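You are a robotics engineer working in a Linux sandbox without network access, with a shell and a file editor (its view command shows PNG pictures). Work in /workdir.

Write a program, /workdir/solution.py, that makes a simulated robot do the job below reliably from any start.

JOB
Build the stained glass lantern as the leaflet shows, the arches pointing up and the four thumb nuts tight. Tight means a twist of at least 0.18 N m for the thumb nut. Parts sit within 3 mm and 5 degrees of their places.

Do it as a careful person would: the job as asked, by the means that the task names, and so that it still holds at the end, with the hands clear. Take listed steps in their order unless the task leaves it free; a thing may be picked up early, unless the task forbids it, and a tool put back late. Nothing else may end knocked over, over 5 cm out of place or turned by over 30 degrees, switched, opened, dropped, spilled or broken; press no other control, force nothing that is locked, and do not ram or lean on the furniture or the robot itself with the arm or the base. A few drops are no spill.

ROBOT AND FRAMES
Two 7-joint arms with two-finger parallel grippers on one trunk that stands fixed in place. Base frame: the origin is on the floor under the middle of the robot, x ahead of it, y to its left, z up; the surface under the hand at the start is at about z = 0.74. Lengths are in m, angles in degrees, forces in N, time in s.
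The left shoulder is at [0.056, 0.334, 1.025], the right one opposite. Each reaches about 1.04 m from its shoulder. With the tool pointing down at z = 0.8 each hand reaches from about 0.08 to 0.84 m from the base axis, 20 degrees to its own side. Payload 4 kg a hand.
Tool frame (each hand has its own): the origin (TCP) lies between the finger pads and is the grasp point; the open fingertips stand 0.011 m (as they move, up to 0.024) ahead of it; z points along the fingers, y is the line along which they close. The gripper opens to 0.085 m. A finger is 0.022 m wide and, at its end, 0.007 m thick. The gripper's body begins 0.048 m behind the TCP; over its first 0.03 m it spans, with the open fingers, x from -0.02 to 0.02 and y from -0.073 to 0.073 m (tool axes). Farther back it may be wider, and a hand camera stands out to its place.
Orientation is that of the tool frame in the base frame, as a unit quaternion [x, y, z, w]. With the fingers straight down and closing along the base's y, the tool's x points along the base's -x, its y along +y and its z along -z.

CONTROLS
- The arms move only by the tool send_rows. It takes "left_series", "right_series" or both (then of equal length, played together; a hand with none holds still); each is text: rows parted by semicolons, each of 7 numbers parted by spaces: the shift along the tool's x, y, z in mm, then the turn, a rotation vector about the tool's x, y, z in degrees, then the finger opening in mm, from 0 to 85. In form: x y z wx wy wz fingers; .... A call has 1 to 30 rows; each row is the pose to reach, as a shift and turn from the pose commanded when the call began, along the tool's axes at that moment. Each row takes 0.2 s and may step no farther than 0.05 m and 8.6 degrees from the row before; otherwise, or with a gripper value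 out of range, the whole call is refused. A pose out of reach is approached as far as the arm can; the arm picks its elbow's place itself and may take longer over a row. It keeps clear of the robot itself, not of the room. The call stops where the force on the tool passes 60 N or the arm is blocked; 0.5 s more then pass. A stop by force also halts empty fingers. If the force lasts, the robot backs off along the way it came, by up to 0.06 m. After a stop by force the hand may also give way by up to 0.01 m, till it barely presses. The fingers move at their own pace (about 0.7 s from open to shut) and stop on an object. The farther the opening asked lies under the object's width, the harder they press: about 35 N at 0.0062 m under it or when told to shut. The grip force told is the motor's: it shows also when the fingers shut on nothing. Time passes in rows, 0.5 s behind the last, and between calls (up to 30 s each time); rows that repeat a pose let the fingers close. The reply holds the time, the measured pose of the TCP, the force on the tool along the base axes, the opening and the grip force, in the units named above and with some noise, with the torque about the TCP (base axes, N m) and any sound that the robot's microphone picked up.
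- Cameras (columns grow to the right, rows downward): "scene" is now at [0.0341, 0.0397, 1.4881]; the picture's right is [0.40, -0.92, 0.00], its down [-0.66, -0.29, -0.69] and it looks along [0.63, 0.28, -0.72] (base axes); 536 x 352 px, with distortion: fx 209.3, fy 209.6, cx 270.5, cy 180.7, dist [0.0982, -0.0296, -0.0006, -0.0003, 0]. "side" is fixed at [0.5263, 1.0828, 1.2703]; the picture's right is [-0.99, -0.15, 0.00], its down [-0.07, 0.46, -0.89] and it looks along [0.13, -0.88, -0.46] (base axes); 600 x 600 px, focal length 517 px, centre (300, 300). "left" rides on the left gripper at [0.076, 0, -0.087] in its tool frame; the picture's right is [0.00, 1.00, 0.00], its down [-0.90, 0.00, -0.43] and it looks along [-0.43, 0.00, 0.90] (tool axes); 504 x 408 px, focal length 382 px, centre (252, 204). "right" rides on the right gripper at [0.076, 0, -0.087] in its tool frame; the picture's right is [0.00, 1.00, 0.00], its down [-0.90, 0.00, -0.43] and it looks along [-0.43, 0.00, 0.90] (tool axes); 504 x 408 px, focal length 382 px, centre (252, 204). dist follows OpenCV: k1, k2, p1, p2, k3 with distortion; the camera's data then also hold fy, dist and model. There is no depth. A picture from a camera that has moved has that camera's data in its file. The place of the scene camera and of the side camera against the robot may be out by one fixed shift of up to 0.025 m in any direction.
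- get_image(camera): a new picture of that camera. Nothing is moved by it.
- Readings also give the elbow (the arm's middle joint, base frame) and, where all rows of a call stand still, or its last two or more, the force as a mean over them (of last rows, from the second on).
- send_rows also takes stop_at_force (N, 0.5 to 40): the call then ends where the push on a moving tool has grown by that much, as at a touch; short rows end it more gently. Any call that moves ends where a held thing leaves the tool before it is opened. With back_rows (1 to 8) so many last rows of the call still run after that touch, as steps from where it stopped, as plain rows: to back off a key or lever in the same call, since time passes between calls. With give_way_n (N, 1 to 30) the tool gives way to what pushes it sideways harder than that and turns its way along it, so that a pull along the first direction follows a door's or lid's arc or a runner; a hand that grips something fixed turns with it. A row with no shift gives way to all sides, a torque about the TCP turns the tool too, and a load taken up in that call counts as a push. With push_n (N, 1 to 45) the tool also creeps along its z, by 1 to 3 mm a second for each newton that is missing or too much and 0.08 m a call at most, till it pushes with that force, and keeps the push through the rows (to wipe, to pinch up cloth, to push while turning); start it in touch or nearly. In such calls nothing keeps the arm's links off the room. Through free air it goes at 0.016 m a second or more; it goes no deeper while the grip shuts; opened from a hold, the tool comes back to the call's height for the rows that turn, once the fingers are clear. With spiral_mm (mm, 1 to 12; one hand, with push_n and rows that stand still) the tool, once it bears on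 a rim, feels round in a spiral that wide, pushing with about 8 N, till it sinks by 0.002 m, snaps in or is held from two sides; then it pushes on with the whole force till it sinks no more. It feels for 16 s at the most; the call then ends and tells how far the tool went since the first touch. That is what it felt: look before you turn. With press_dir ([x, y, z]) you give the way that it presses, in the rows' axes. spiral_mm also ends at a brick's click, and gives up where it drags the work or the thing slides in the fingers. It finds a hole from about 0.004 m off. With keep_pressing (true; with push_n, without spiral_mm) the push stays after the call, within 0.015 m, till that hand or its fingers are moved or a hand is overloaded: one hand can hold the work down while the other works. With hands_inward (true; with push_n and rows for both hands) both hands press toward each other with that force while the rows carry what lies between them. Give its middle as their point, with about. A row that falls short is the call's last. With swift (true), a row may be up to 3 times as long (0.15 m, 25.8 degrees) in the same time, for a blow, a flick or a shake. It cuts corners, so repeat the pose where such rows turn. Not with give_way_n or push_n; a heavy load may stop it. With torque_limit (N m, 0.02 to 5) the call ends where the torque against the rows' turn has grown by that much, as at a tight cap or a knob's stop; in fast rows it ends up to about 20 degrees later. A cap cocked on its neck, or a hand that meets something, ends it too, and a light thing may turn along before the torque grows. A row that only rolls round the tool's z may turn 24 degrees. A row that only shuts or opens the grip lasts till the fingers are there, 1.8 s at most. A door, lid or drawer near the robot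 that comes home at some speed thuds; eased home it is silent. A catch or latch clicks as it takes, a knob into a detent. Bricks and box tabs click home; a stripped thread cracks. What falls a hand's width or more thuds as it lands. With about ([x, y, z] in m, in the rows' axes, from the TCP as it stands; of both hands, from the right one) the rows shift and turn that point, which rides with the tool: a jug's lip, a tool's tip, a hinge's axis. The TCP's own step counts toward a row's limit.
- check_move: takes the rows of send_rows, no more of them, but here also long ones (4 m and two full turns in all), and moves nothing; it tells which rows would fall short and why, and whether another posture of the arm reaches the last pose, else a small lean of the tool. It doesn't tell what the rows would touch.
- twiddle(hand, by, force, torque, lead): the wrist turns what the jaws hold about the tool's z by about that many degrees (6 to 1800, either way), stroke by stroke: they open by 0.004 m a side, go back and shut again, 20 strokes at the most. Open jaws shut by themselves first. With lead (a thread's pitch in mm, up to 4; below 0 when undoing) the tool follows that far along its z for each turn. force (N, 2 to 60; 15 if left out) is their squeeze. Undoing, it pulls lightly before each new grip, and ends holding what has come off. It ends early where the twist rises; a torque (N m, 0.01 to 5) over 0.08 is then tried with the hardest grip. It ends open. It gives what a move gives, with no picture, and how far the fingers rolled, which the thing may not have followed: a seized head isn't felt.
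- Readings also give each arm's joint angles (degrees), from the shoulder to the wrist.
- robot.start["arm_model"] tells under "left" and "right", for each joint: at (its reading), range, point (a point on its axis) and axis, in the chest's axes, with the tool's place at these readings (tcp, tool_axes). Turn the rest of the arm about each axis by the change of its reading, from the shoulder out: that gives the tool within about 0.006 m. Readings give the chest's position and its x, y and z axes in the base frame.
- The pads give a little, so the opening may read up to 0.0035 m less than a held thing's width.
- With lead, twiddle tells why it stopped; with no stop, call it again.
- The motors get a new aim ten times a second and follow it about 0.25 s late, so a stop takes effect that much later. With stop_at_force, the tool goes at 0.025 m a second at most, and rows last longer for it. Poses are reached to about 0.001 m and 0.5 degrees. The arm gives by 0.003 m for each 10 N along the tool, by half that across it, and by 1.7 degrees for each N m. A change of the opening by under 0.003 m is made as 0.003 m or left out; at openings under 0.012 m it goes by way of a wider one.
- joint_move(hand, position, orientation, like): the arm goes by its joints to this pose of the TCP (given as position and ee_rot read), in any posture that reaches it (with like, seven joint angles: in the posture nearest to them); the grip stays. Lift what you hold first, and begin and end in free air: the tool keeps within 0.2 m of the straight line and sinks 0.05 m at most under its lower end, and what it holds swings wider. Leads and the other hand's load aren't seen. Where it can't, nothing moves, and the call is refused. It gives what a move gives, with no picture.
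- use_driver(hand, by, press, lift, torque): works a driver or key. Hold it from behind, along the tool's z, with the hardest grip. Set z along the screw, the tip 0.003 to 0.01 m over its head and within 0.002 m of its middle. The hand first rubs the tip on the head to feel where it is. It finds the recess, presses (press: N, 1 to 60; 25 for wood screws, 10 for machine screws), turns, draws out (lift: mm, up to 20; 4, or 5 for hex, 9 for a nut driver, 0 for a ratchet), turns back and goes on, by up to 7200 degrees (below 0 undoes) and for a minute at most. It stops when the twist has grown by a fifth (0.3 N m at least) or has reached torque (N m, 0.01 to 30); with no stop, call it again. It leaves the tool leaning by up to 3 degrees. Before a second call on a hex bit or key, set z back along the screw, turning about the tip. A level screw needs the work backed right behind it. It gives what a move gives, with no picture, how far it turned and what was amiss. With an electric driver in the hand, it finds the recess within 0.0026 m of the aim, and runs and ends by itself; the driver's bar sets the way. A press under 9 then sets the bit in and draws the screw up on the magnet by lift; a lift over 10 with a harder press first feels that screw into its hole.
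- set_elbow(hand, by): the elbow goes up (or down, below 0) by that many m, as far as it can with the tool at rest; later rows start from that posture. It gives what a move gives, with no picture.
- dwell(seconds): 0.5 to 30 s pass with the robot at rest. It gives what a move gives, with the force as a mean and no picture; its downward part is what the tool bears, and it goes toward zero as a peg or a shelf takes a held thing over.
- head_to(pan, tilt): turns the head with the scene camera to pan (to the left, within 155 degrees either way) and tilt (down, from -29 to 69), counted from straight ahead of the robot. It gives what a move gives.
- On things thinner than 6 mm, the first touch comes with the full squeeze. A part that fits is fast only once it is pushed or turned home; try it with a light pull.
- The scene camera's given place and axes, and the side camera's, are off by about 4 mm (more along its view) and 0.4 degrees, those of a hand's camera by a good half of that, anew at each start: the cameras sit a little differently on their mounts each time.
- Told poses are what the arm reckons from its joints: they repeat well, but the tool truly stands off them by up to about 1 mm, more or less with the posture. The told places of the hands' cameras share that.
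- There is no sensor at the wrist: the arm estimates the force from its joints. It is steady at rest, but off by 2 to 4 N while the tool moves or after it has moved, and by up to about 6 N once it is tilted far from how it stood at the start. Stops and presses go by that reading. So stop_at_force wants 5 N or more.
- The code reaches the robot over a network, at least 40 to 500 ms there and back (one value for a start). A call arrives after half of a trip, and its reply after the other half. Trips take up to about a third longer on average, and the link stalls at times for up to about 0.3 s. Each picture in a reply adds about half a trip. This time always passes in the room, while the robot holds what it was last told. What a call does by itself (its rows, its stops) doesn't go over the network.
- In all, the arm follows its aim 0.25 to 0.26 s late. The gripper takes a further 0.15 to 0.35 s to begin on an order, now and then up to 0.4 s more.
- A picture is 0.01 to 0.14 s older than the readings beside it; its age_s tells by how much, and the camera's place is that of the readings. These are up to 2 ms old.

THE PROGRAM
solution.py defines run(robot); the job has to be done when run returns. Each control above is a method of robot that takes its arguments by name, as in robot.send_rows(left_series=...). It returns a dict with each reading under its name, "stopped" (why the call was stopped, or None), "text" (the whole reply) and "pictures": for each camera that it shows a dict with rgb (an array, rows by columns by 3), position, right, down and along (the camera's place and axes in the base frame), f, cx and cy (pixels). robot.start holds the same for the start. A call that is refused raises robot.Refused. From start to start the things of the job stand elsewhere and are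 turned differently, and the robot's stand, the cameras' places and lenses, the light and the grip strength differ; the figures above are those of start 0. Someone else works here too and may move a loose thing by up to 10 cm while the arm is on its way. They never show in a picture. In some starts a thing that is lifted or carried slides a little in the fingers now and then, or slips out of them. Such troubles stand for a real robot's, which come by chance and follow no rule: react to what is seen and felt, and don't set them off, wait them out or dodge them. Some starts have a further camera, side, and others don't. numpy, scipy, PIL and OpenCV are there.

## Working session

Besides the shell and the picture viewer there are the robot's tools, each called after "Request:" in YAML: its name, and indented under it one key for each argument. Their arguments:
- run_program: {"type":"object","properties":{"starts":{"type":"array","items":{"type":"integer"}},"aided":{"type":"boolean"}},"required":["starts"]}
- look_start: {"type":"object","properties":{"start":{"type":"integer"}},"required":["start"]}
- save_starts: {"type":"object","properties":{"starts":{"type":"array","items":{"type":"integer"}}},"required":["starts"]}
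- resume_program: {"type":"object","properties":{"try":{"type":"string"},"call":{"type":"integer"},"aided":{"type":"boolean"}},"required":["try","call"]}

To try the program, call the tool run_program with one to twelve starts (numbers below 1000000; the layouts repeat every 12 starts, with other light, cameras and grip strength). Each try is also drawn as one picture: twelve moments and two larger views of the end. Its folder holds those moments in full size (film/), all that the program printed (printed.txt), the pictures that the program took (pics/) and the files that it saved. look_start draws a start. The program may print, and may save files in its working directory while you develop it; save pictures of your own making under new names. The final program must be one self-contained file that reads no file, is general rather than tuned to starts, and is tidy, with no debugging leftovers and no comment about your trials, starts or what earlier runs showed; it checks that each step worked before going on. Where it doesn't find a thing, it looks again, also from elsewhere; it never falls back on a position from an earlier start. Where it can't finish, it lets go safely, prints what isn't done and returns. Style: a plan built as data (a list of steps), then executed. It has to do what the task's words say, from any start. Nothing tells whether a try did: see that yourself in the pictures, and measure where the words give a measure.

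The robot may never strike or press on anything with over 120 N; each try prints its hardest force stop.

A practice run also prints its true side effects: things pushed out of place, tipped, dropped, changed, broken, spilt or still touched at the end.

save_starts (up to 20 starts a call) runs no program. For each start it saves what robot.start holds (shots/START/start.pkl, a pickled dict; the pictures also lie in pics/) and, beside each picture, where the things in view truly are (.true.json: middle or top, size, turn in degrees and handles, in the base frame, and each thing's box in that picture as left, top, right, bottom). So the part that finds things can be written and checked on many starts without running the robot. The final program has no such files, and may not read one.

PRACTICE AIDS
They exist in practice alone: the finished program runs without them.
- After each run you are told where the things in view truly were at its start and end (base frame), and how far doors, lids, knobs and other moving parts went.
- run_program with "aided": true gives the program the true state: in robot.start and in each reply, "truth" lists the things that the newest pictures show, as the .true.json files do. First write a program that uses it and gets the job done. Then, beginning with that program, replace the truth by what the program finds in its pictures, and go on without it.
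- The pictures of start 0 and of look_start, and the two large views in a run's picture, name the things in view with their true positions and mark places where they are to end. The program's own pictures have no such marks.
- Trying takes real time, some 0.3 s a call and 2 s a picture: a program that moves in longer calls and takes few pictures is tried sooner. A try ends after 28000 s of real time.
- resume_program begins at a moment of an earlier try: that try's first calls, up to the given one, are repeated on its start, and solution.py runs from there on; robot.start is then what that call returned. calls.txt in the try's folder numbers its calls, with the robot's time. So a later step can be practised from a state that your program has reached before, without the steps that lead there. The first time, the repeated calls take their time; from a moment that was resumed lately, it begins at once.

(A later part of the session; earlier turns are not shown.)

```bash
cd /workdir && cat src/f_skills.py
```

```text
# ---------------------------------------------------------------- the work

SURVEY = [(480, 25, 0), (600, 33, 0), (720, 42, 0), (720, 42, 260), (600, 33, 260), (480, 25, 260)]
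ALL_ROUND = (-130, -65, 0, 65, 130)
SEARCH_PLACES = np.array(list(itertools.product((450, 640, 830), range(-380, 600, 190))), float)
BUILDING_REACH, PANE_REACH = 630.0, 705.0
SEATED_TORQUE, TIGHT_TORQUE = 0.2, 0.35
SNUG, SLID = (0.8, 0.6, 2, 0.3, 2, 0.3), (1.0, 0.6, 10, 1, 6, 3)


class Builder:
    def __init__(self, robot, seats):
        self.rig, self.bench = Rig(robot), Bench(seats)
        self.lost, self.tightened = [], []
        self.front_known = False

    @property
    def base(self):
        return self.bench.base

    @property
    def loaded_arm(self):
        return next((arm for arm in self.rig.arms if arm.load), None)

    def nearest_arm(self, place):
        return min(self.rig.arms, key=lambda arm: arm.distance(place))

    # ------------------------------------------------------------ getting about

    def survey(self):
        """Pictures of the whole table, from both hands at once."""
        views = []
        for x, tilt, sideways in SURVEY:
            goals = {arm: tool_pose((x, 260 * arm.side - 40 + sideways, 1090), 180, -tilt) for arm in self.rig.arms}
            if self.rig.play({arm: arm.route([goal, goal]) for arm, goal in goals.items()}):
                raise Trouble("an arm was stopped above the table")
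            views += [arm.look() for arm in self.rig.arms]
        return views

    def park(self, arm):
        if norm(arm.aim[:3, 3] - arm.parking[:3, 3]) > 20:
            self.arch(arm, arm.parking)

    def travel(self, arm, goal):
        if not self.rig.other(arm).load:
            self.park(self.rig.other(arm))
        self.arch(arm, goal)

    def arch(self, arm, goal):
        """Goes up, across and down, high enough to clear everything."""
        hand, obstacles = Hand(max(arm.gap, arm.opening), arm.load, arm.grip), self.bench.obstacles(arm.load)
        if arm.twisted:
            arm.go(shift(z=max(obstacles[:, 2].max() + 120 - hand.lowest(arm.aim), 0)) @ arm.aim)
            arm.unwind(arm.parking)
        for height in np.arange(TABLE + 128, TABLE + 300, 10):
            ends = [arm.within_reach(shift(z=max(height - hand.lowest(pose), 0)) @ pose, 6) for pose in (arm.aim, goal)]
            if not any(hand.meets(pose, obstacles, 10) for pose in ends[:1] + arm.line(*ends, step=20)):
                break
        arm.go(*ends, goal)
        arm.check_load()

    def view_of(self, arm, place, roll=0.0, height=220.0, slant=0.35):
        """A slanting view of a place on the table; with no roll the camera looks back toward the robot."""
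        spot = np.append(place[:2], TABLE)
        pose = tool_pose(spot + height * UP, arm.bearing(spot) + 180 + roll) @ shift(x=slant * height - 20)
        self.travel(arm, arm.within_reach(pose, pivot=spot))
        return arm.look()

    def look_round(self, place, height):
        arm = self.loaded_arm or min(self.rig.arms, key=lambda arm: arm.distance(place) - 400 * arm.calibrated)
        rolls = ALL_ROUND if arm.roll(arm.aim) < 0 else ALL_ROUND[::-1]
        return [self.view_of(arm, place, roll, height) for roll in rolls]

    # ------------------------------------------------------------ getting ready

    def take_stock(self):
        self.bench.take_stock(self.survey())

    def bring_base_within_reach(self):
        """Draws the base over the table, if it stands too far off for the hands to turn all its nuts."""
        base = self.base
        if self.nearest_arm(base.place).distance(base.place) < BUILDING_REACH:
            return
        paths = base.place[:2] + (SPOTS - base.place[:2])[:, None] * np.linspace(0.2, 1, 9)[:, None]
        loose = [thing for thing in self.bench.things if thing.kind in (NUT, CANDLE, ROOF, CROWN)]
        room, room_if_cleared = (self.bench.room_for(base, spared)(paths).min(1) for spared in ([], loose))
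        beyond = np.min([arm.distance(SPOTS) for arm in self.rig.arms], axis=0) - (BUILDING_REACH - 12)
        cost = (np.linalg.norm(SPOTS - base.place[:2], axis=1) + 20 * np.maximum(beyond, 0)
                + 5 * np.maximum(18 - room, 0) + 400 * (room < 7) + 1e6 * (room_if_cleared < 7))
        way = np.append(SPOTS[cost.argmin()] - base.place[:2], 0)
        swept = np.vstack([base.points(), base.points() + way])
        for thing in sorted(loose, key=lambda thing: not self.is_held(thing)):
            while self.is_held(thing) or inside(thing.points(), [hull(swept)], 5).any():
                self.set_down(self.loaded_arm or self.pick_up(thing), [swept])
                self.find_lost()
        goal = base.place + way
        self.draw(base, way)
        if norm(base.place - goal) > 12:
            raise Trouble("the base did not follow the hand")

    def study_base(self, arm=None):
        """Looks at the base from all round, which shows the errors of the camera and where the plaque is."""
        arm = arm or self.nearest_arm(self.base.place)
        views, sightings = [], []
        for roll in ALL_ROUND:
            views.append(self.view_of(arm, self.base.place, roll))
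            self.relocate(self.base, views[-1])
            sightings.append(self.base.place)
        calibrate(arm, views, sightings, self.base, self.bench.pieces)
        self.front_known = self.front_known or self.bench.face_front(views)
        for roll in (-138, 138, -90, 90, 0):
            if not self.front_known:
                views.append(self.view_of(arm, self.base.place, roll, slant=1.0))
                self.front_known = self.bench.face_front(views)
        if not self.front_known:
            raise Trouble("the plaque on the base cannot be seen")

    def study_rack(self):
        rack = self.bench.all_of(RACK)[0]
        arm = self.nearest_arm(rack.place)
        views = [self.view_of(arm, rack.place)]
        self.relocate(rack, views[0])
        views += [self.view_of(arm, rack.place, roll) for roll in (-135, 135)]
        if fit(rack, views, self.bench.pieces) < 0.5:
            raise Trouble("the pane rack has moved")
        self.bench.name_panes(views)
        for pane in rack.riders:
            self.bench.tell_top_from_bottom(pane, views)

    # ------------------------------------------------------------ finding things again

    def is_held(self, thing):
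        return any(arm.load is thing for arm in self.rig.arms)

    def miss(self, thing, trouble):
        """Notes that a thing has to be sought before the step begins anew."""
        self.lost.append(thing)
        raise Trouble(trouble)

    def relocate(self, thing, view, least=0.5):
        """Finds a thing in a view, near where it was."""
        carrier, others = self.bench.carrier(thing), self.bench.pieces
        start, held = carrier.pose, self.is_held(thing)
        spread = (2, 2, 2, 1, 1, 1) if held else (5, 5, 1.5, 0, 0, 5)
        if fit(carrier, [view], others, spread, shift(*carrier.middle), (12, 8, 5, 3, 2, 1.5)) < least:
            carrier.move_to(start)
            if not held:
                self.miss(carrier, f"the {carrier.name} is not where it was")
        if not held:
            carrier.move_to(shift(z=start[2, 3] - carrier.place[2]) @ carrier.pose)
        if thing is not carrier and fit(thing, [view], others, (1, 1, 0.3, 1.5, 1.5, 2), widths=(5, 3, 2, 1.5)) < 0.3:
            self.miss(thing, f"the {thing.name} is not where it was")

    def find_again(self, thing):
        """Seeks a thing round the place where it was last known to be, and then all over the table."""
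        last = thing.middle[:2]
        for place in [last, *sorted(SEARCH_PLACES, key=lambda place: norm(place - last))]:
            views = self.look_round(place, 330)
            if thing.kind in (BASE, RACK, HOLDER):
                if self.bench.seek(thing, Chart(views, place - 240, place + 240)):
                    return
            elif self.bench.search(thing, views) and self.bench.search(thing, self.look_round(thing.middle, 225)):
                return
        raise DeadEnd(f"the {thing.name} was not found")

    def free_hands(self):
        """Draws back the hands that hold nothing, or no longer hold what they did."""
        for arm in self.rig.arms:
            arm.aim = arm.pose
            if arm.load and not arm.holds():
                arm.load.move_to(arm.pose @ inverse(arm.grip))
                self.lost.append(arm.load)
                self.let_go(arm)
            elif not arm.load and Hand(arm.gap).lowest(arm.aim) < TABLE + 200:
                self.withdraw(arm)

    def find_lost(self):
        while self.lost:
            if not self.is_held(self.lost[0]):
                self.find_again(self.lost[0])
            self.lost = [thing for thing in self.lost if thing is not self.lost[0]]

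    # ------------------------------------------------------------ taking and setting down

    def take(self, thing, hold):
        arm = hold.arm
        arm.opening = 85.0
        self.bench.failed_grasps.append(hold.grasp(thing))
        for distance in (130, 45):
            (self.travel if distance == 130 else Arm.creep)(arm, arm.within_reach(backed(hold.grasp(thing), distance), 5))
            self.relocate(thing, arm.look())
        arm.set_opening(open_width(hold.width))
        arm.creep(backed(hold.grasp(thing), 42), hold.grasp(thing))
        arm.set_opening(0.0)
        x, _, z = moved(inverse(hold.grasp(thing)), arm.pose[:3, 3])
        arm.hold, arm.grip = hold, hold.grip @ shift(x, 0, z)
        if not arm.holds():
            arm.set_opening(open_width(hold.width))
            self.miss(thing, f"the fingers missed the {thing.name}")
        self.bench.failed_grasps.pop()
        arm.load = thing

    def lift(self, thing, hold):
        """Takes a thing and lifts it, along its axis if it may stand in a slot. Tells which arm has it."""
        self.take(thing, hold)
        self.bench.put(thing)
        arm = hold.arm
        pose = arm.aim @ inverse(arm.grip)
        arm.go(shift(*20 * (pose[:3, 2] if lean_of(pose) < 15 else UP)) @ arm.aim, step=8.0)
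        arm.check_load()
        return arm

    def pick_up(self, thing):
        """Lifts a thing in any hold, to be set down better or handed over."""
        hold = Planner(self.bench, thing).hold_to_move(self.rig.arms)
        if not hold:
            raise DeadEnd(f"no hand can get at the {thing.name}")
        for arm in self.rig.arms:
            if not arm.calibrated and (thing.kind is PANE or arm is hold.arm and hold.lean is None):
                self.study_base(arm)
        return self.lift(thing, hold)

    def see_load(self, arm, view):
        """Finds how the load sits in the fingers, where it may have slid down or swung."""
        thing, others = arm.load, self.bench.pieces
        frame = view.tool @ turn(y=np.degrees(np.arctan2(-view.tool[2, 0], -view.tool[2, 2])))
        start = thing.pose
        support = fit(thing, [view], others, SNUG, frame, (8, 5, 3, 2, 1.5, 1.5))
        if support < 0.85:
            snug, thing.pose = thing.pose if support > 0.35 else start, start
            guesses = [(0, 0, depth, 0, swing, 0) for depth in range(0, 31, 5) for swing in (0, -7, 7, -14, 14, -22, 22)]
            if best_fit(thing, [view], others, guesses, spread=SLID, frame=frame,
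                        widths=(12, 8, 5, 3, 2, 1.5)) < max(support + 0.12, 0.5):
                thing.pose = snug
        arm.grip = inverse(thing.pose) @ view.tool

    def let_go(self, arm):
        arm.set_opening(open_width(arm.hold.width - 6))
        arm.load = None
        self.withdraw(arm)

    def withdraw(self, arm):
        arm.go(arm.within_reach(backed(arm.aim, 45), 5), step=10.0)
        arm.opening = 85.0
        arm.go(arm.within_reach(backed(arm.aim, 57), 5))

    def set_down(self, arm, kept_free=()):
        """Sets the load down in a roomy place: upright if the hold allows it, or else lying handier."""
        thing = arm.load
        for _ in range(3):
            rest = Planner(self.bench, thing).resting_place(arm, self.nearest_arm(self.base.place), kept_free)
            if rest is None:
                raise DeadEnd(f"there is no way to set the {thing.name} down")
            self.travel(arm, shift(z=28) @ rest @ arm.grip)
            self.see_load(arm, arm.look())
            if alike(thing.kind, thing.pose, shift(z=28) @ rest, 6, 4):
                break
        arm.creep(shift(z=20) @ rest @ arm.grip)
        arm.lower(22, step=1.5)
        thing.move_to(rest)
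        self.let_go(arm)
        if lean_of(rest) > 1:
            self.lost.append(thing)

    def hand_over(self, giver, seat):
        """The other hand takes the load over, in a better hold."""
        thing, planner = giver.load, Planner(self.bench, giver.load)
        hold = planner.hold_to_take_over(giver, self.rig.other(giver), seat)
        if not hold:
            raise DeadEnd(f"the other hand cannot take the {thing.name} over")
        self.travel(giver, planner.meeting(replace(giver.hold, grip=giver.grip), hold)[1] @ giver.grip)
        self.see_load(giver, giver.look())
        if planner.meeting(replace(giver.hold, grip=giver.grip), hold)[0] == np.inf:
            return
        self.bench.things.append(Thing(Kind("hand", hand_shape(giver.gap), 360), giver.pose))
        try:
            self.take(thing, hold)
        except Trouble:
            hold.arm.aim = hold.arm.pose
            self.withdraw(hold.arm)
            raise
        finally:
            self.bench.things.pop()
        self.let_go(giver)

    def draw(self, handle, way):
        """Grips the handle and draws it over the table, with whatever it stands in."""
        carrier = self.bench.carrier(handle)
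        hold = Planner(self.bench, handle).hold_to_draw(self.rig.arms, way)
        if not hold:
            raise DeadEnd(f"the {carrier.name} is out of reach")
        arm = hold.arm
        self.take(handle, hold)
        self.lost.append(carrier)
        try:
            arm.go(shift(*way) @ arm.aim, step=4.0, stop_at_force=35)
        finally:
            carrier.move_to(shift(*(arm.pose @ inverse(arm.grip))[:2, 3] - handle.place[:2]) @ carrier.pose)
            self.let_go(arm)
        self.find_lost()

    # ------------------------------------------------------------ mounting

    def pick_for(self, seat):
        """Lifts a part for the seat, if possible in a hold that will do for mounting it. A fallen part comes first."""
        spare = [piece for piece in self.bench.pieces if piece.name == seat.part and piece not in self.base.riders]
        arm = self.nearest_arm(self.base.place)
        spare.sort(key=lambda piece: (lean_of(piece.pose) < 7, arm.distance(piece.place)))
        for thing in spare:
            planner = Planner(self.bench, thing)
            hold = planner.hold_to_mount(self.rig.arms, seat)
            if hold:
                if not hold.arm.calibrated:
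                    self.study_base(hold.arm)
                if thing.kind is CROWN:
                    self.sight_rods(hold.arm, shift(z=seat.drop + 22) @ seat.pose @ hold.spin @ hold.grip)
                self.lift(thing, hold)
                return
            if lean_of(thing.pose) > 7 and planner.hold_to_move(self.rig.arms):
                self.pick_up(thing)
                return
        thing = spare[0]
        arm, rack = self.nearest_arm(thing.place), self.bench.carrier(thing)
        if rack.kind is RACK and arm.distance(thing.place) > PANE_REACH - 10:
            length = np.clip(arm.distance(thing.place) - PANE_REACH, 10, 45)
            self.draw(min(rack.riders, key=lambda pane: arm.distance(pane.place)),
                      turn(z=arm.bearing(thing.place))[:3, 0] * -length)
        else:
            self.pick_up(thing)

    def fetch(self, seat):
        """Gets a part for the seat into a hold that will do for mounting it. Tells which arm has it."""
        for _ in range(10):
            arm = self.loaded_arm
            if not arm:
                self.pick_for(seat)
            elif arm.hold.spin is not None:
                return arm
            elif arm.load.kind is PANE:
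                self.hand_over(arm, seat)
            else:
                self.set_down(arm)
                self.find_lost()
        raise DeadEnd(f"no arm can bring the {seat.part} to its place")

    def sight_rods(self, arm, tool):
        """The crown plate will hide the base, so the empty hand measures it first from the same place."""
        self.travel(arm, arm.within_reach(self.base.pose @ tool, 5))
        view = arm.look()
        self.relocate(self.base, view)
        self.see_base(view)

    def see_base(self, view):
        self.base.move_to(standing(self.base, TABLE))
        fit(self.base, [view], self.bench.pieces, (2, 2, 0.7, 0, 0, 1), widths=(6, 3, 2, 1.5))

    def entry(self, view, kind, pose, height):
        """Where a part must be at this height above its seat; a pane goes by the grooves, for the posts have play."""
        goal = self.base.pose @ shift(z=height) @ pose
        if kind is not PANE:
            return goal
        grooves = []
        for side in (-1, 1):
            groove = moved(self.base.pose @ pose, (40 * side, 0, POST_TOP - PLATE_TOP))
            post = min(self.bench.all_of(POST), key=lambda post: norm(moved(post.pose, POST_LENGTH * UP) - groove))
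            upright = self.base.pose @ placed(*moved(pose, (ROD_SPACING * side, 0, -POCKET_DEPTH)))
            post.move_to(upright)
            fit(post, [view], self.bench.pieces, (0.5, 0.5, 0.5, 0.1, 0.1, 3), upright @ shift(z=POST_LENGTH), (4, 3, 2, 1.5))
            grooves.append(moved(post.pose @ inverse(upright), groove))
        return placed(*np.mean(grooves, axis=0)[:2], goal[2, 3], heading(grooves[1] - grooves[0]))

    def align(self, arm, pose, height):
        """Brings the load above its seat, till a picture shows the seat where it should be."""
        arm.creep(self.base.pose @ shift(z=height + 6) @ pose @ arm.grip)
        for attempt in range(6):
            view = arm.look()
            if arm.load.kind is not CROWN:
                self.see_base(view)
            goal = self.entry(view, arm.load.kind, pose, height)
            error = inverse(arm.load.pose) @ goal
            square = norm(turn_of(error)[:2]) < 0.6 and abs(turn_of(error)[2]) < 0.4
            if square and norm(error[:2, 3]) < 0.3 + 0.08 * attempt and abs(error[2, 3]) < 1.2:
                return
            correction = shift(*goal[:3, 3] - arm.load.place) if square else goal @ inverse(arm.load.pose)
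            arm.go(shift(z=5) @ correction @ arm.aim, correction @ arm.aim, step=6.0, free=False)

    def check_hold(self, arm, seat, view):
        """A part that has slid too far in the fingers has to be taken anew."""
        self.see_load(arm, view)
        thing, slide = arm.load, arm.hold.grip @ inverse(arm.grip)
        tool = self.base.pose @ seat.pose @ arm.hold.spin @ arm.grip
        if (arm.spare_reach(shift(z=seat.drop + 3) @ tool) < 2 or arm.bend(tool) > 115
                or Hand(arm.gap).meets(tool, self.bench.obstacles(thing), -1)
                or thing.kind is NUT and not alike(NUT, slide, np.eye(4), 5, 3)):
            arm.hold.spin = None
            raise Trouble(f"the {thing.name} has slid too far in the fingers")

    def insert(self, arm, seat):
        kind, pose, drop = arm.load.kind, seat.pose @ arm.hold.spin, seat.drop
        above = max(drop + 22, ROD_TOP + 15 - pose[2, 3])
        beside = shift(*pose[:2, 3] * (1.3 if kind in (POST, PANE) else 0), above) @ pose
        self.travel(arm, arm.within_reach(self.base.pose @ beside @ arm.grip, 5))
        view = arm.look()
        self.check_hold(arm, seat, view)
        if kind is not CROWN:
            self.relocate(self.base, view, 0.3)
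        arm.go(*[arm.within_reach(self.base.pose @ way @ arm.grip, 5) for way in (beside, shift(z=above) @ pose)], step=20.0)
        self.align(arm, pose, drop + 3)
        start, left = arm.aim, (inverse(self.base.pose @ pose) @ arm.load.pose)[2, 3]
        left -= arm.lower(min(11, left + 1))
        if kind is not NUT:
            if left > drop - 3.5:
                left -= arm.feel_for_hole()
            for force in (12, 18, 24):
                if 1 < left < drop - 1.5:
                    left -= arm.lower(left + 1, step=4.0, force=force)
        if left > (drop + 1.5 if kind is NUT else min(drop - 3.5, 12)):
            arm.go(start, step=8.0)
            raise Trouble(f"the {arm.load.name} does not go in")

    def screw_on(self, arm, nut):
        """Turns a nut down stroke by stroke, till it has resisted four times running."""
        axis = np.append(moved(arm.aim, 15 * UP)[:2], (nut.pose @ top_grip(NUT, 0, 0))[2, 3] + 1)
        resisted = 0
        for _ in range(25):
            if arm.stroke(axis, 240, 8.4, SEATED_TORQUE):
                arm.roll_back(axis)
                resisted += 1 + arm.stroke(axis, 50, 2.0, TIGHT_TORQUE)
            else:
                resisted = 0
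            if resisted >= 4:
                self.tightened.append(nut)
                return
            arm.roll_back(axis)
        raise Trouble("a thumb nut does not get tight")

    def inspect(self, arm, thing, pose):
        """Checks in a picture that the part sits in its seat, below which it cannot have sunk."""
        view = arm.look()
        self.see_base(view)
        support = fit(thing, [view], self.bench.pieces, (0.8, 0.8, 3, 1, 1, 2), widths=(8, 5, 3, 2, 1.5))
        goal = self.base.pose @ pose
        seen = shift(z=np.clip(goal[2, 3] - thing.place[2], 0, 4)) @ thing.pose
        if support < (0.65 if thing.kind is PANE else 0.5) or not alike(thing.kind, seen, goal, 2.3, 3):
            self.miss(thing, f"the {thing.name} is not seen in its seat")
        thing.move_to(goal)

    def mount(self, seat):
        """Puts a part into its seat, unless one has found its way there; a nut is then made tight."""
        goal = self.base.pose @ seat.pose
        thing = next((rider for rider in self.base.riders
                      if rider.name == seat.part and norm(rider.place - goal[:3, 3]) < 10), None)
        if not thing:
            arm = self.fetch(seat)
            thing = arm.load
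            self.insert(arm, seat)
        elif thing.kind is NUT and not (thing in self.tightened and alike(NUT, thing.pose, goal, 2.5, 3)):
            planner = Planner(self.bench, thing)
            hold = planner.best_hold(planner.top_holds(self.rig.arms, (0,)))
            if not hold:
                raise DeadEnd("no hand can get at a loose thumb nut")
            self.take(thing, hold)
            arm = hold.arm
        else:
            return
        self.bench.put(thing, self.base)
        thing.move_to(self.base.pose @ seat.pose)
        try:
            if thing.kind is NUT:
                self.screw_on(arm, thing)
        finally:
            self.let_go(arm)
        self.inspect(arm, thing, seat.pose)

    def finish(self):
        """Sets down what a hand may still hold, and takes the hands away."""
        self.free_hands()
        if self.loaded_arm:
            self.set_down(self.loaded_arm)
        for arm in self.rig.arms:
            self.park(arm)
```

```bash
cd /workdir && cat src/g_plan.py src/e_bench.py dev/hook.py
```

```text
# ---------------------------------------------------------------- the plan

@dataclass(frozen=True, eq=False)
class Seat:
    """Where a part sits on the base. It goes there straight down, and meets its guides when it is drop above."""
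    part: str
    pose: np.ndarray
    drop: float


@dataclass(frozen=True)
class Step:
    text: str
    action: callable
    arguments: tuple = ()


# The parts in the order of the leaflet, in the frame of the base: its plaque marks the front, toward -y.
SEATS = [
    Seat("candle", shift(z=PLATE_TOP), 9),
    *[Seat("post", shift(x, y, POST_FOOT), ROD_TOP - POST_FOOT) for x, y in CORNERS],
    Seat("green pane", placed(0, ROD_SPACING, PLATE_TOP, 0), POST_TOP - PLATE_TOP),
    Seat("yellow pane", placed(-ROD_SPACING, 0, PLATE_TOP, 90), POST_TOP - PLATE_TOP),
    Seat("red pane", placed(ROD_SPACING, 0, PLATE_TOP, 90), POST_TOP - PLATE_TOP),
    Seat("blue pane", placed(0, -ROD_SPACING, PLATE_TOP, 0), POST_TOP - PLATE_TOP),
    Seat("crown plate", shift(z=POST_TOP), ROD_TOP - POST_TOP),
    *[Seat("thumb nut", shift(x, y, CROWN_TOP), ROD_TOP - CROWN_TOP) for x, y in CORNERS],
    Seat("roof", shift(z=POST_TOP + COLLAR_TOP - 8), 8),
]

PLAN = [
    Step("find the kit", Builder.take_stock),
    Step("bring the base within reach", Builder.bring_base_within_reach),
    Step("find the front of the base", Builder.study_base),
    Step("tell the panes apart", Builder.study_rack),
    *[Step(f"mount a {seat.part}", Builder.mount, (seat,)) for seat in SEATS],
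]

TRIES = 8


def attempt(builder, step):
    """Does one step, anew after each trouble. Tells whether it was done."""
    for tried in range(TRIES):
        try:
            if tried:
                builder.free_hands()
                builder.find_lost()
            step.action(builder, *step.arguments)
            return True
        except Trouble as trouble:
            print(f"Trying to {step.text}: {trouble}.")
            if isinstance(trouble, DeadEnd):
                break
    return False


def run(robot):
    builder = Builder(robot, SEATS)
    undone = list(itertools.dropwhile(lambda step: attempt(builder, step), PLAN))
    attempt(builder, Step("take the hands away", Builder.finish))
    print("Not done: " + "; ".join(step.text for step in undone) + "." if undone else "The lantern is built.")


# ---------------------------------------------------------------- what stands on the table

KIT = [(BASE, 1), (RACK, 1), (HOLDER, 1), (CROWN, 1), (ROOF, 1), (CANDLE, 1), (NUT, 4)]
TABLE_AREA = (260, -620), (1160, 780)
SPOTS = np.mgrid[300:860:8, -500:620:8].reshape(2, -1).T.astype(float)
LEAST_MERIT = 0.72


def standing(thing, height=None):
    """The pose of the thing if it stood quite upright."""
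    return placed(*thing.place[:2], thing.place[2] if height is None else height, swing_and_yaw(thing.pose)[1])


def settle(thing):
    """Takes the small errors out of the pose of a thing that rests on something."""
    if not thing.kind.period:
        thing.pose = placed(*thing.place, heading(thing.pose[:3, 2])) @ turn(y=lean_of(thing.pose))
    for axis in np.vstack([thing.pose[:3, :3].T, -thing.pose[:3, :3].T]):
        if angle_between(axis, UP) < 3:
            thing.pose = turned_about(thing.pose, thing.middle, np.degrees(np.cross(axis, UP)))
    if thing.lowest < TABLE + 3:
        thing.pose = shift(z=TABLE - thing.lowest) @ thing.pose


def upside_down(thing):
    return Thing(thing.kind, turned_about(thing.pose, thing.middle, 180 * thing.pose[:3, 0]))


class Bench:
    """The things on the table as they were last seen."""

    def __init__(self, seats):
        self.seats = seats
        self.things, self.failed_grasps = [], []
        self.chart, self.bare = None, None

    @property
    def base(self):
        return self.all_of(BASE)[0]

    @property
    def pieces(self):
        return [piece for thing in self.things for piece in thing.pieces]

    def all_of(self, kind):
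        return [piece for piece in self.pieces if piece.kind is kind]

    def carrier(self, piece):
        return next(thing for thing in self.things if piece in thing.pieces)

    def put(self, piece, carrier=None):
        """Notes that the piece now rides on the carrier, or on nothing."""
        former = self.carrier(piece)
        (self.things if former is piece else former.riders).remove(piece)
        (carrier.riders if carrier else self.things).append(piece)

    def obstacles(self, *spared):
        spared = [piece for thing in spared if thing for piece in thing.pieces]
        return np.vstack([moved(piece.pose, piece.kind.shape.skin) for piece in self.pieces if piece not in spared])

    def homes(self, thing):
        """The free slots and seats that the thing fits, each with its carrier."""
        homes = [(carrier.pose @ slot, carrier) for carrier in self.things for kind, slot in carrier.kind.slots
                 if kind is thing.kind]
        homes += [(self.base.pose @ seat.pose, self.base) for seat in self.seats if seat.part == thing.name]
        return [(pose, carrier) for pose, carrier in homes
                if not any(rider is not thing and norm(rider.middle - Thing(thing.kind, pose).middle) < 12
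                           for rider in carrier.riders)]

    def is_home(self, thing, pose, carrier):
        if carrier is not self.base:
            return alike(thing.kind, thing.pose, pose, 6, 8)
        return any(alike(thing.kind, thing.pose, shift(z=height) @ pose, 2.5, 3)
                   for height in ((0, 2, 4, 6) if thing.kind is NUT else (0,)))

    def seek(self, thing, chart, count=5):
        """Moves an upright thing to where the chart shows it best. Tells whether it was found."""
        others = [piece for piece in self.pieces if piece not in thing.pieces]
        taken = np.zeros(chart.size[::-1], bool)
        for other in others:
            taken |= chart.footprint(other.points())
        start, best, best_pose = thing.pose, 0.0, thing.pose
        for score, pose in chart.candidates(thing, thing.kind.period, 40):
            column, row = np.int32((pose[:2, 3] - chart.low) / chart.CELL + 0.5)
            if taken[row, column] or count == 0:
                continue
            count -= 1
            thing.move_to(pose)
            views = sorted(chart.views, key=lambda view: -len(view.edges_of(thing, others)))[:2]
            support = max(fit(thing, [view], others, (4, 4, 2, 0, 0, 4)) for view in views[::-1])
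            if support > 0.45 and support * score > best:
                best, best_pose = support * score, standing(thing, start[2, 3])
        yaw = swing_and_yaw(inverse(start) @ best_pose)[1]
        thing.move_to(best_pose @ turn(z=wrapped(yaw, thing.kind.period or 360) - yaw))
        return best > 0

    def take_stock(self, views):
        """Looks for all that is still missing from the kit."""
        self.chart = Chart(views, *TABLE_AREA)
        for kind, count in KIT:
            while len(self.all_of(kind)) < count:
                thing = new_thing(kind)
                if not self.seek(thing, self.chart):
                    raise Trouble(f"no {kind.name} was found")
                self.things.append(thing)
        self.bare = cv2.medianBlur(np.uint8(self.chart.bare()), 9) > 0
        for thing in self.things:
            self.bare |= cv2.dilate(np.uint8(self.chart.footprint(thing.points())), np.ones((25, 25))) > 0

    def refresh(self, views, others):
        """Betters the places of those of the other things that the views show well."""
        for thing in self.things:
            start = thing.pose
            if thing in others and lean_of(start) < 1 and fit(thing, views, others, (2, 2, 0, 0, 0, 2)) < 0.6:
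                thing.move_to(start)
                if thing is self.base and all(len(view.edges_of(thing, others)) > 200 for view in views):
                    self.seek(thing, Chart(views, thing.place[:2] - 150, thing.place[:2] + 150))

    def search(self, thing, views):
        """Moves a part to the pose, any way up, that best explains what no other thing does. Tells if it was found."""
        others = [piece for piece in self.pieces if piece is not thing]
        self.refresh(views, others)
        edges = edges_in_space(views, others)
        edges = edges[self.chart.read(self.bare, edges) > 0.5]
        if len(edges) < 20:
            return False
        matcher, homes = Matcher(thing.kind, edges), self.homes(thing)
        solids, found = [planes for other in others for planes in other.solids()], []
        for pose in [pose for pose, _ in homes] + [thing.pose] + matcher.likely_poses(12):
            trial = Thing(thing.kind, pose)
            support = fit(trial, views, others, (4, 4, 4, 8, 8, 8), shift(*trial.middle), (4, 2.5, 1.5, 1.5))
            home = next((carrier for pose, carrier in homes if self.is_home(trial, pose, carrier)), None)
            doubt = -0.15 if home else (3 * inside(trial.points(), solids, -4).mean() + (trial.lowest < TABLE - 4)
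                                        + 1 - self.chart.read(self.bare, trial.points()).mean())
            if thing.kind is PANE:
                scores = colour_scores(trial, views, [trial, *others])
                doubt += scores.max() - scores[list(PANE_COLOURS).index(thing.name)]
            found.append((support + matcher.rating(trial.pose) - doubt, trial.pose, home))
        merit, pose, home = max(found, key=lambda item: item[0])
        if merit < LEAST_MERIT:
            return False
        thing.pose = pose
        self.put(thing, home)
        if not home:
            self.tell_top_from_bottom(thing, views)
            settle(thing)
        return True

    def tell_top_from_bottom(self, thing, views):
        """Some parts have the same outline either way up; unless their marks say otherwise, they stand upright."""
        if thing.kind in (PANE, CANDLE, POST):
            others = [piece for piece in self.pieces if piece is not thing]
            score = {PANE: arch_score, CANDLE: wick_score}.get(thing.kind, lambda *_: 0)
            thing.pose = max(thing, upside_down(thing),
                             key=lambda way: score(way, views, [way, *others]) + 0.01 * way.pose[2, 2]).pose

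    def name_panes(self, views):
        panes = self.all_of(PANE)
        scores = np.array([colour_scores(pane, views, self.pieces) for pane in panes])
        if not scores.any(axis=1).all():
            raise Trouble("the colour of a pane cannot be seen")
        for pane, index in zip(panes, linear_sum_assignment(scores, maximize=True)[1]):
            pane.name = list(PANE_COLOURS)[index]

    def face_front(self, views):
        """Turns the frame of the base so that its brass plaque lies toward -y. Tells whether that was seen."""
        base = self.base

        def warmth(pose, xs):
            points = moved(pose, [(x, -67.8, z) for x in xs for z in (8, 10, 12)])
            colours = np.vstack([np.empty((0, 3))] + [view.colour_at(points, self.pieces, base) for view in views
                                                      if moved(inverse(pose), view.eye)[1] < -100])
            return np.mean(colours[:, 0] - colours[:, 2]) if len(colours) else np.nan

        poses = [base.pose @ turn(z=yaw) for yaw in range(0, 360, 90)]
        brass = np.nan_to_num([warmth(pose, range(-18, 19, 3)) - warmth(pose, (-54, -48, -42, 42, 48, 54)) for pose in poses])
        base.pose = poses[int(brass.argmax())]
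        return brass.max() - np.sort(brass)[-2] > 0.08

    def room_for(self, thing, spared=(), kept_free=()):
        """A map of how much room the thing would have round it at each place on the table."""
        chart, blocked = self.chart, ~self.bare
        for points in [other.points() for other in self.things if other not in (thing, *spared)] + list(kept_free):
            blocked |= chart.footprint(points)
        own = chart.footprint(thing.points()[:, :2] - thing.place[:2] + chart.low + 60 * chart.CELL, (121, 121))
        free = cv2.filter2D(np.float32(blocked), -1, np.float32(own)) < 0.5
        room = cv2.distanceTransform(np.uint8(free), cv2.DIST_L2, 5) * chart.CELL
        return lambda places: chart.read(room, places)


# ======== dev hooks
QUICK=False
import pickle as _pk, time as _tm, traceback as _tb
np.set_printoptions(precision=2, suppress=True, linewidth=200)
_LOG=[]; _SH=[]; _ST={'n':0,'call':0,'b':None,'quiet':0}
def log(*a):
    _LOG.append(' '.join(str(x) for x in a))
def _six(p): return np.r_[p[:3,3],turn_of(p)]
def _xy(p):
    s,y=swing_and_yaw(p); return np.r_[p[:3,3],s[:2],y]
def _F(a): return a.reading('force')
_vi=View.__init__
def _view_init(s,pic,arm):
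    _vi(s,pic,arm); s.n=len(_SH)
    b=_ST['b']
    _SH.append(dict(pic={**pic,'rgb':cv2.imencode('.jpg',pic['rgb'],[1,97,cv2.IMWRITE_JPEG_SAMPLING_FACTOR,cv2.IMWRITE_JPEG_SAMPLING_FACTOR_444])[1]},h=arm.name,tag='',r={k:v for k,v in arm.rig.reading.items() if k not in('pictures','text','truth')},
        mount=arm.mount_error.copy(),mount0=arm.mount,grip=arm.grip,cal=arm.calibrated,call=_ST['call'],truth=_ST.get('truth'),things=[(p.kind.name,p.name,s.tool@inverse(arm.grip) if p is arm.load else p.pose.copy(),p is arm.load) for p in b.bench.pieces if p.kind.name!='hand'],fits=[]))
View.__init__=_view_init
_fit=fit
def fit(thing,views,others,spread=ON_TABLE,frame=None,*a,**k):
    p0=thing.pose.copy(); s=_fit(thing,views,others,spread,frame,*a,**k)
    if not _ST['quiet']:
        F=shift(*p0[:3,3]) if frame is None else frame
        log('   fit v%d'%views[0].n,thing.name,'%.2f'%s,'n',len(views[0].edges_of(thing,others)),'d',_six(inverse(F)@thing.pose@inverse(p0)@F),'at',_xy(thing.pose))
        _SH[views[0].n]['fits'].append((thing.name,[(p.kind.name,p.pose.copy()) for p in thing.pieces]))
    return s
def _wrap(cls,name,show=None,quiet=False,head=False):
    f=getattr(cls,name)
    def g(s,*a,**k):
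        _ST['quiet']+=quiet
        if show is None or head: log('*',name,*[x.name if hasattr(x,'name') else x.part if hasattr(x,'part') else '' for x in a],'| call',_ST['call'],'v',len(_SH),'t',_ST['b'].rig.reading['time'])
        try: r=f(s,*a,**k)
        except Trouble as e:
            if not getattr(e,'seen',0): e.seen=1; log('!! TROUBLE in',name,':',e,'| call',_ST['call'],'v',len(_SH))
            raise
        finally: _ST['quiet']-=quiet
        if show: log('  ',name,show(s,r,*a,**k))
        return r
    setattr(cls,name,g)
for _n in ('mount','study_base','study_rack','survey','draw','sight_rods','free_hands','find_again','set_down','hand_over','pick_up','finish','bring_base_within_reach'):
    if hasattr(Builder,_n): _wrap(Builder,_n)
_wrap(Bench,'seek',lambda s,r,t,*a,**k:(t.name,r,_xy(t.pose)),quiet=True)
def _srch(s,r,t,V,*a):
    if r:
        for v in V: _SH[v.n]['fits'].append((t.name,[(t.kind.name,t.pose.copy())]))
    return t.name,r,'v%d-%d'%(V[0].n,V[-1].n),'mid',t.middle,'lean %.0f low %.1f'%(lean_of(t.pose),t.lowest-TABLE),'in',s.carrier(t).name,getattr(s,'_merits','')
_wrap(Bench,'search',_srch,quiet=True)
_wrap(Bench,'name_panes',lambda s,r,*a:[(p.name,p.place[:2].round()) for p in s.all_of(PANE)])
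_wrap(Bench,'tell_top_from_bottom',lambda s,r,t,*a:(t.name,round(lean_of(t.pose))))
_wrap(Bench,'face_front',lambda s,r,*a:(r,_xy(s.base.pose)))
_wrap(Arm,'lower',lambda s,r,d,*a,**k:('%.1f went %.2f'%(d,r),'F',_F(s),(s.rig.reading['stopped'] or '')[:90]))
_wrap(Arm,'feel_for_hole',lambda s,r:('went %.2f'%r,'F',_F(s),s.rig.reading['stopped'],s.rig.reading['text'][-300:]))
_wrap(Builder,'take',lambda s,r,t,h:(h.arm.name,'tilt %.0f roll %.0f bend %.0f spare %.0f gap %.1f'%(lean_of(h.arm.pose@DOWNWARD),h.arm.roll(h.arm.pose),h.arm.bend(h.arm.pose),h.arm.spare_reach(h.arm.pose),h.arm.gap),_F(h.arm),h.arm.reading('joint angles'),'call',_ST['call']))
_wrap(Builder,'align',lambda s,r,a,t,h,*x,**k:(_six(inverse(s.base.pose@shift(z=h)@t)@a.load.pose),'spare %.0f'%a.spare_reach(a.pose),_F(a),'call',_ST['call']))
_wrap(Builder,'see_load',lambda s,r,a,v:('slide',_six(a.hold.grip@inverse(a.grip))))
_bf=best_fit
def best_fit(thing,views,*a,**k):
    p0=thing.pose; _ST['quiet']+=1; r=_bf(thing,views,*a,**k); _ST['quiet']-=1
    F=k.get('frame'); F=shift(*p0[:3,3]) if F is None else F
    if not _ST['quiet']: log('   best v%d'%views[0].n,thing.name,'%.2f'%r,'d',_six(inverse(F)@thing.pose@inverse(p0)@F))
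    return r
_cal=calibrate
def calibrate(*a):
    _cal(*a); log('   calib',_six(a[0].mount_error))
_call=Rig.call
_KEYS={'time','stopped','text','pictures','truth','fingers rolled','strokes'}
def _rcall(s,control,**k):
    r=_call(s,control,**k); R=s.reading
    if control=='joint_move': log('   >> joint_move',r,R[k['hand']+'_joint angles'],'t',R['time'])
    elif 'torque_limit' in k:
        h=[x for x in k if 'series' in x][0][:-7]; log('   >> stroke',k['torque_limit'],'rows',k[h+'_series'].count(';')+1,(r or '')[:18],'Tz',R[h+'_wrist_torque'][2],'F',R[h+'_force'],'j7',R[h+'_joint angles'][6],'gap',R[h+'_finger_gap'],'grip',R[h+'_gripper_force'],R[h+'_position'],'t',R['time'])
    elif r and k.get('stop_at_force') not in (7,): log('   >>',control,r[:160],'| t',R['time'],'call',_ST['call'],[(a.pose[:3,3].round(),a.gap) for a in s.arms])
    elif k.get('stop_at_force')==35: log('   drag',[(_F(a),a.gap) for a in s.arms])
    new=[x for x in R if x not in _KEYS and not x.startswith(('left','right','chest','head','stopped in'))]
    if new: log('   ~~',{x:R[x] for x in new},'call',_ST['call'])
    return r
Rig.call=_rcall
def _state(b):
    P=b.bench.pieces; ix=lambda t:P.index(t) if t in P else None
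    arms=[dict({k:v for k,v in vars(a).items() if k not in('rig','load','hold')},load=ix(a.load),hold=a.hold and {k:v for k,v in vars(a.hold).items() if k!='arm'}) for a in b.rig.arms]
    return _pk.dumps(dict(pieces=[(p.kind.name,p.name,p.pose,[ix(r) for r in p.riders]) for p in P],things=[ix(t) for t in b.bench.things],arms=arms,lost=[ix(t) for t in b.lost],
        bare=np.packbits(b.bench.bare) if b.bench.bare is not None else None,reading={k:v for k,v in b.rig.reading.items() if k not in('pictures','truth')},step=_ST.get('step'),front=b.front_known,failed=b.bench.failed_grasps))
_STATES={}
_att=attempt
def attempt(b,step):
    _ST['step']=PLAN.index(step) if step in PLAN else -1; _STATES[_ST['call']]=_state(b); return _att(b,step)
def _keep(name):
    f=getattr(Builder,name)
    def g(b,*a,**k):
        _STATES.setdefault(_ST['call'],_state(b)); return f(b,*a,**k)
    setattr(Builder,name,g)
for _n in ('free_hands','pick_for','hand_over','set_down','insert'): _keep(_n)
_bi_init=Builder.__init__
def _binit(s,*a): _ST['b']=s; _bi_init(s,*a)
Builder.__init__=_binit
PLAN=[Step(s.text,getattr(Builder,s.action.__name__),s.arguments) for s in PLAN]
class _Proxy:
    def __init__(s,r): s._r=r
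    def __getattr__(s,n):
        f=getattr(s._r,n)
        if n in('start','Refused'): return f
        def g(**k):
            _ST['call']+=1; r=f(**k)
            if n=='get_image': _ST['truth']=r.get('truth')
            return r
        return g
_run=run
def run(robot):
    t0=_tm.process_time()
    try: _run(_Proxy(robot))
    except BaseException:
        log(_tb.format_exc()[-1500:]); print(_tb.format_exc()[-300:])
    log('cpu',round(_tm.process_time()-t0),'calls',_ST['call'],'pics',len(_SH))
    open('log.txt','w').write('\n'.join(_LOG)+'\n'); _pk.dump(_SH,open('shots.pkl','wb')); _pk.dump(_STATES,open('states.pkl','wb'))
```

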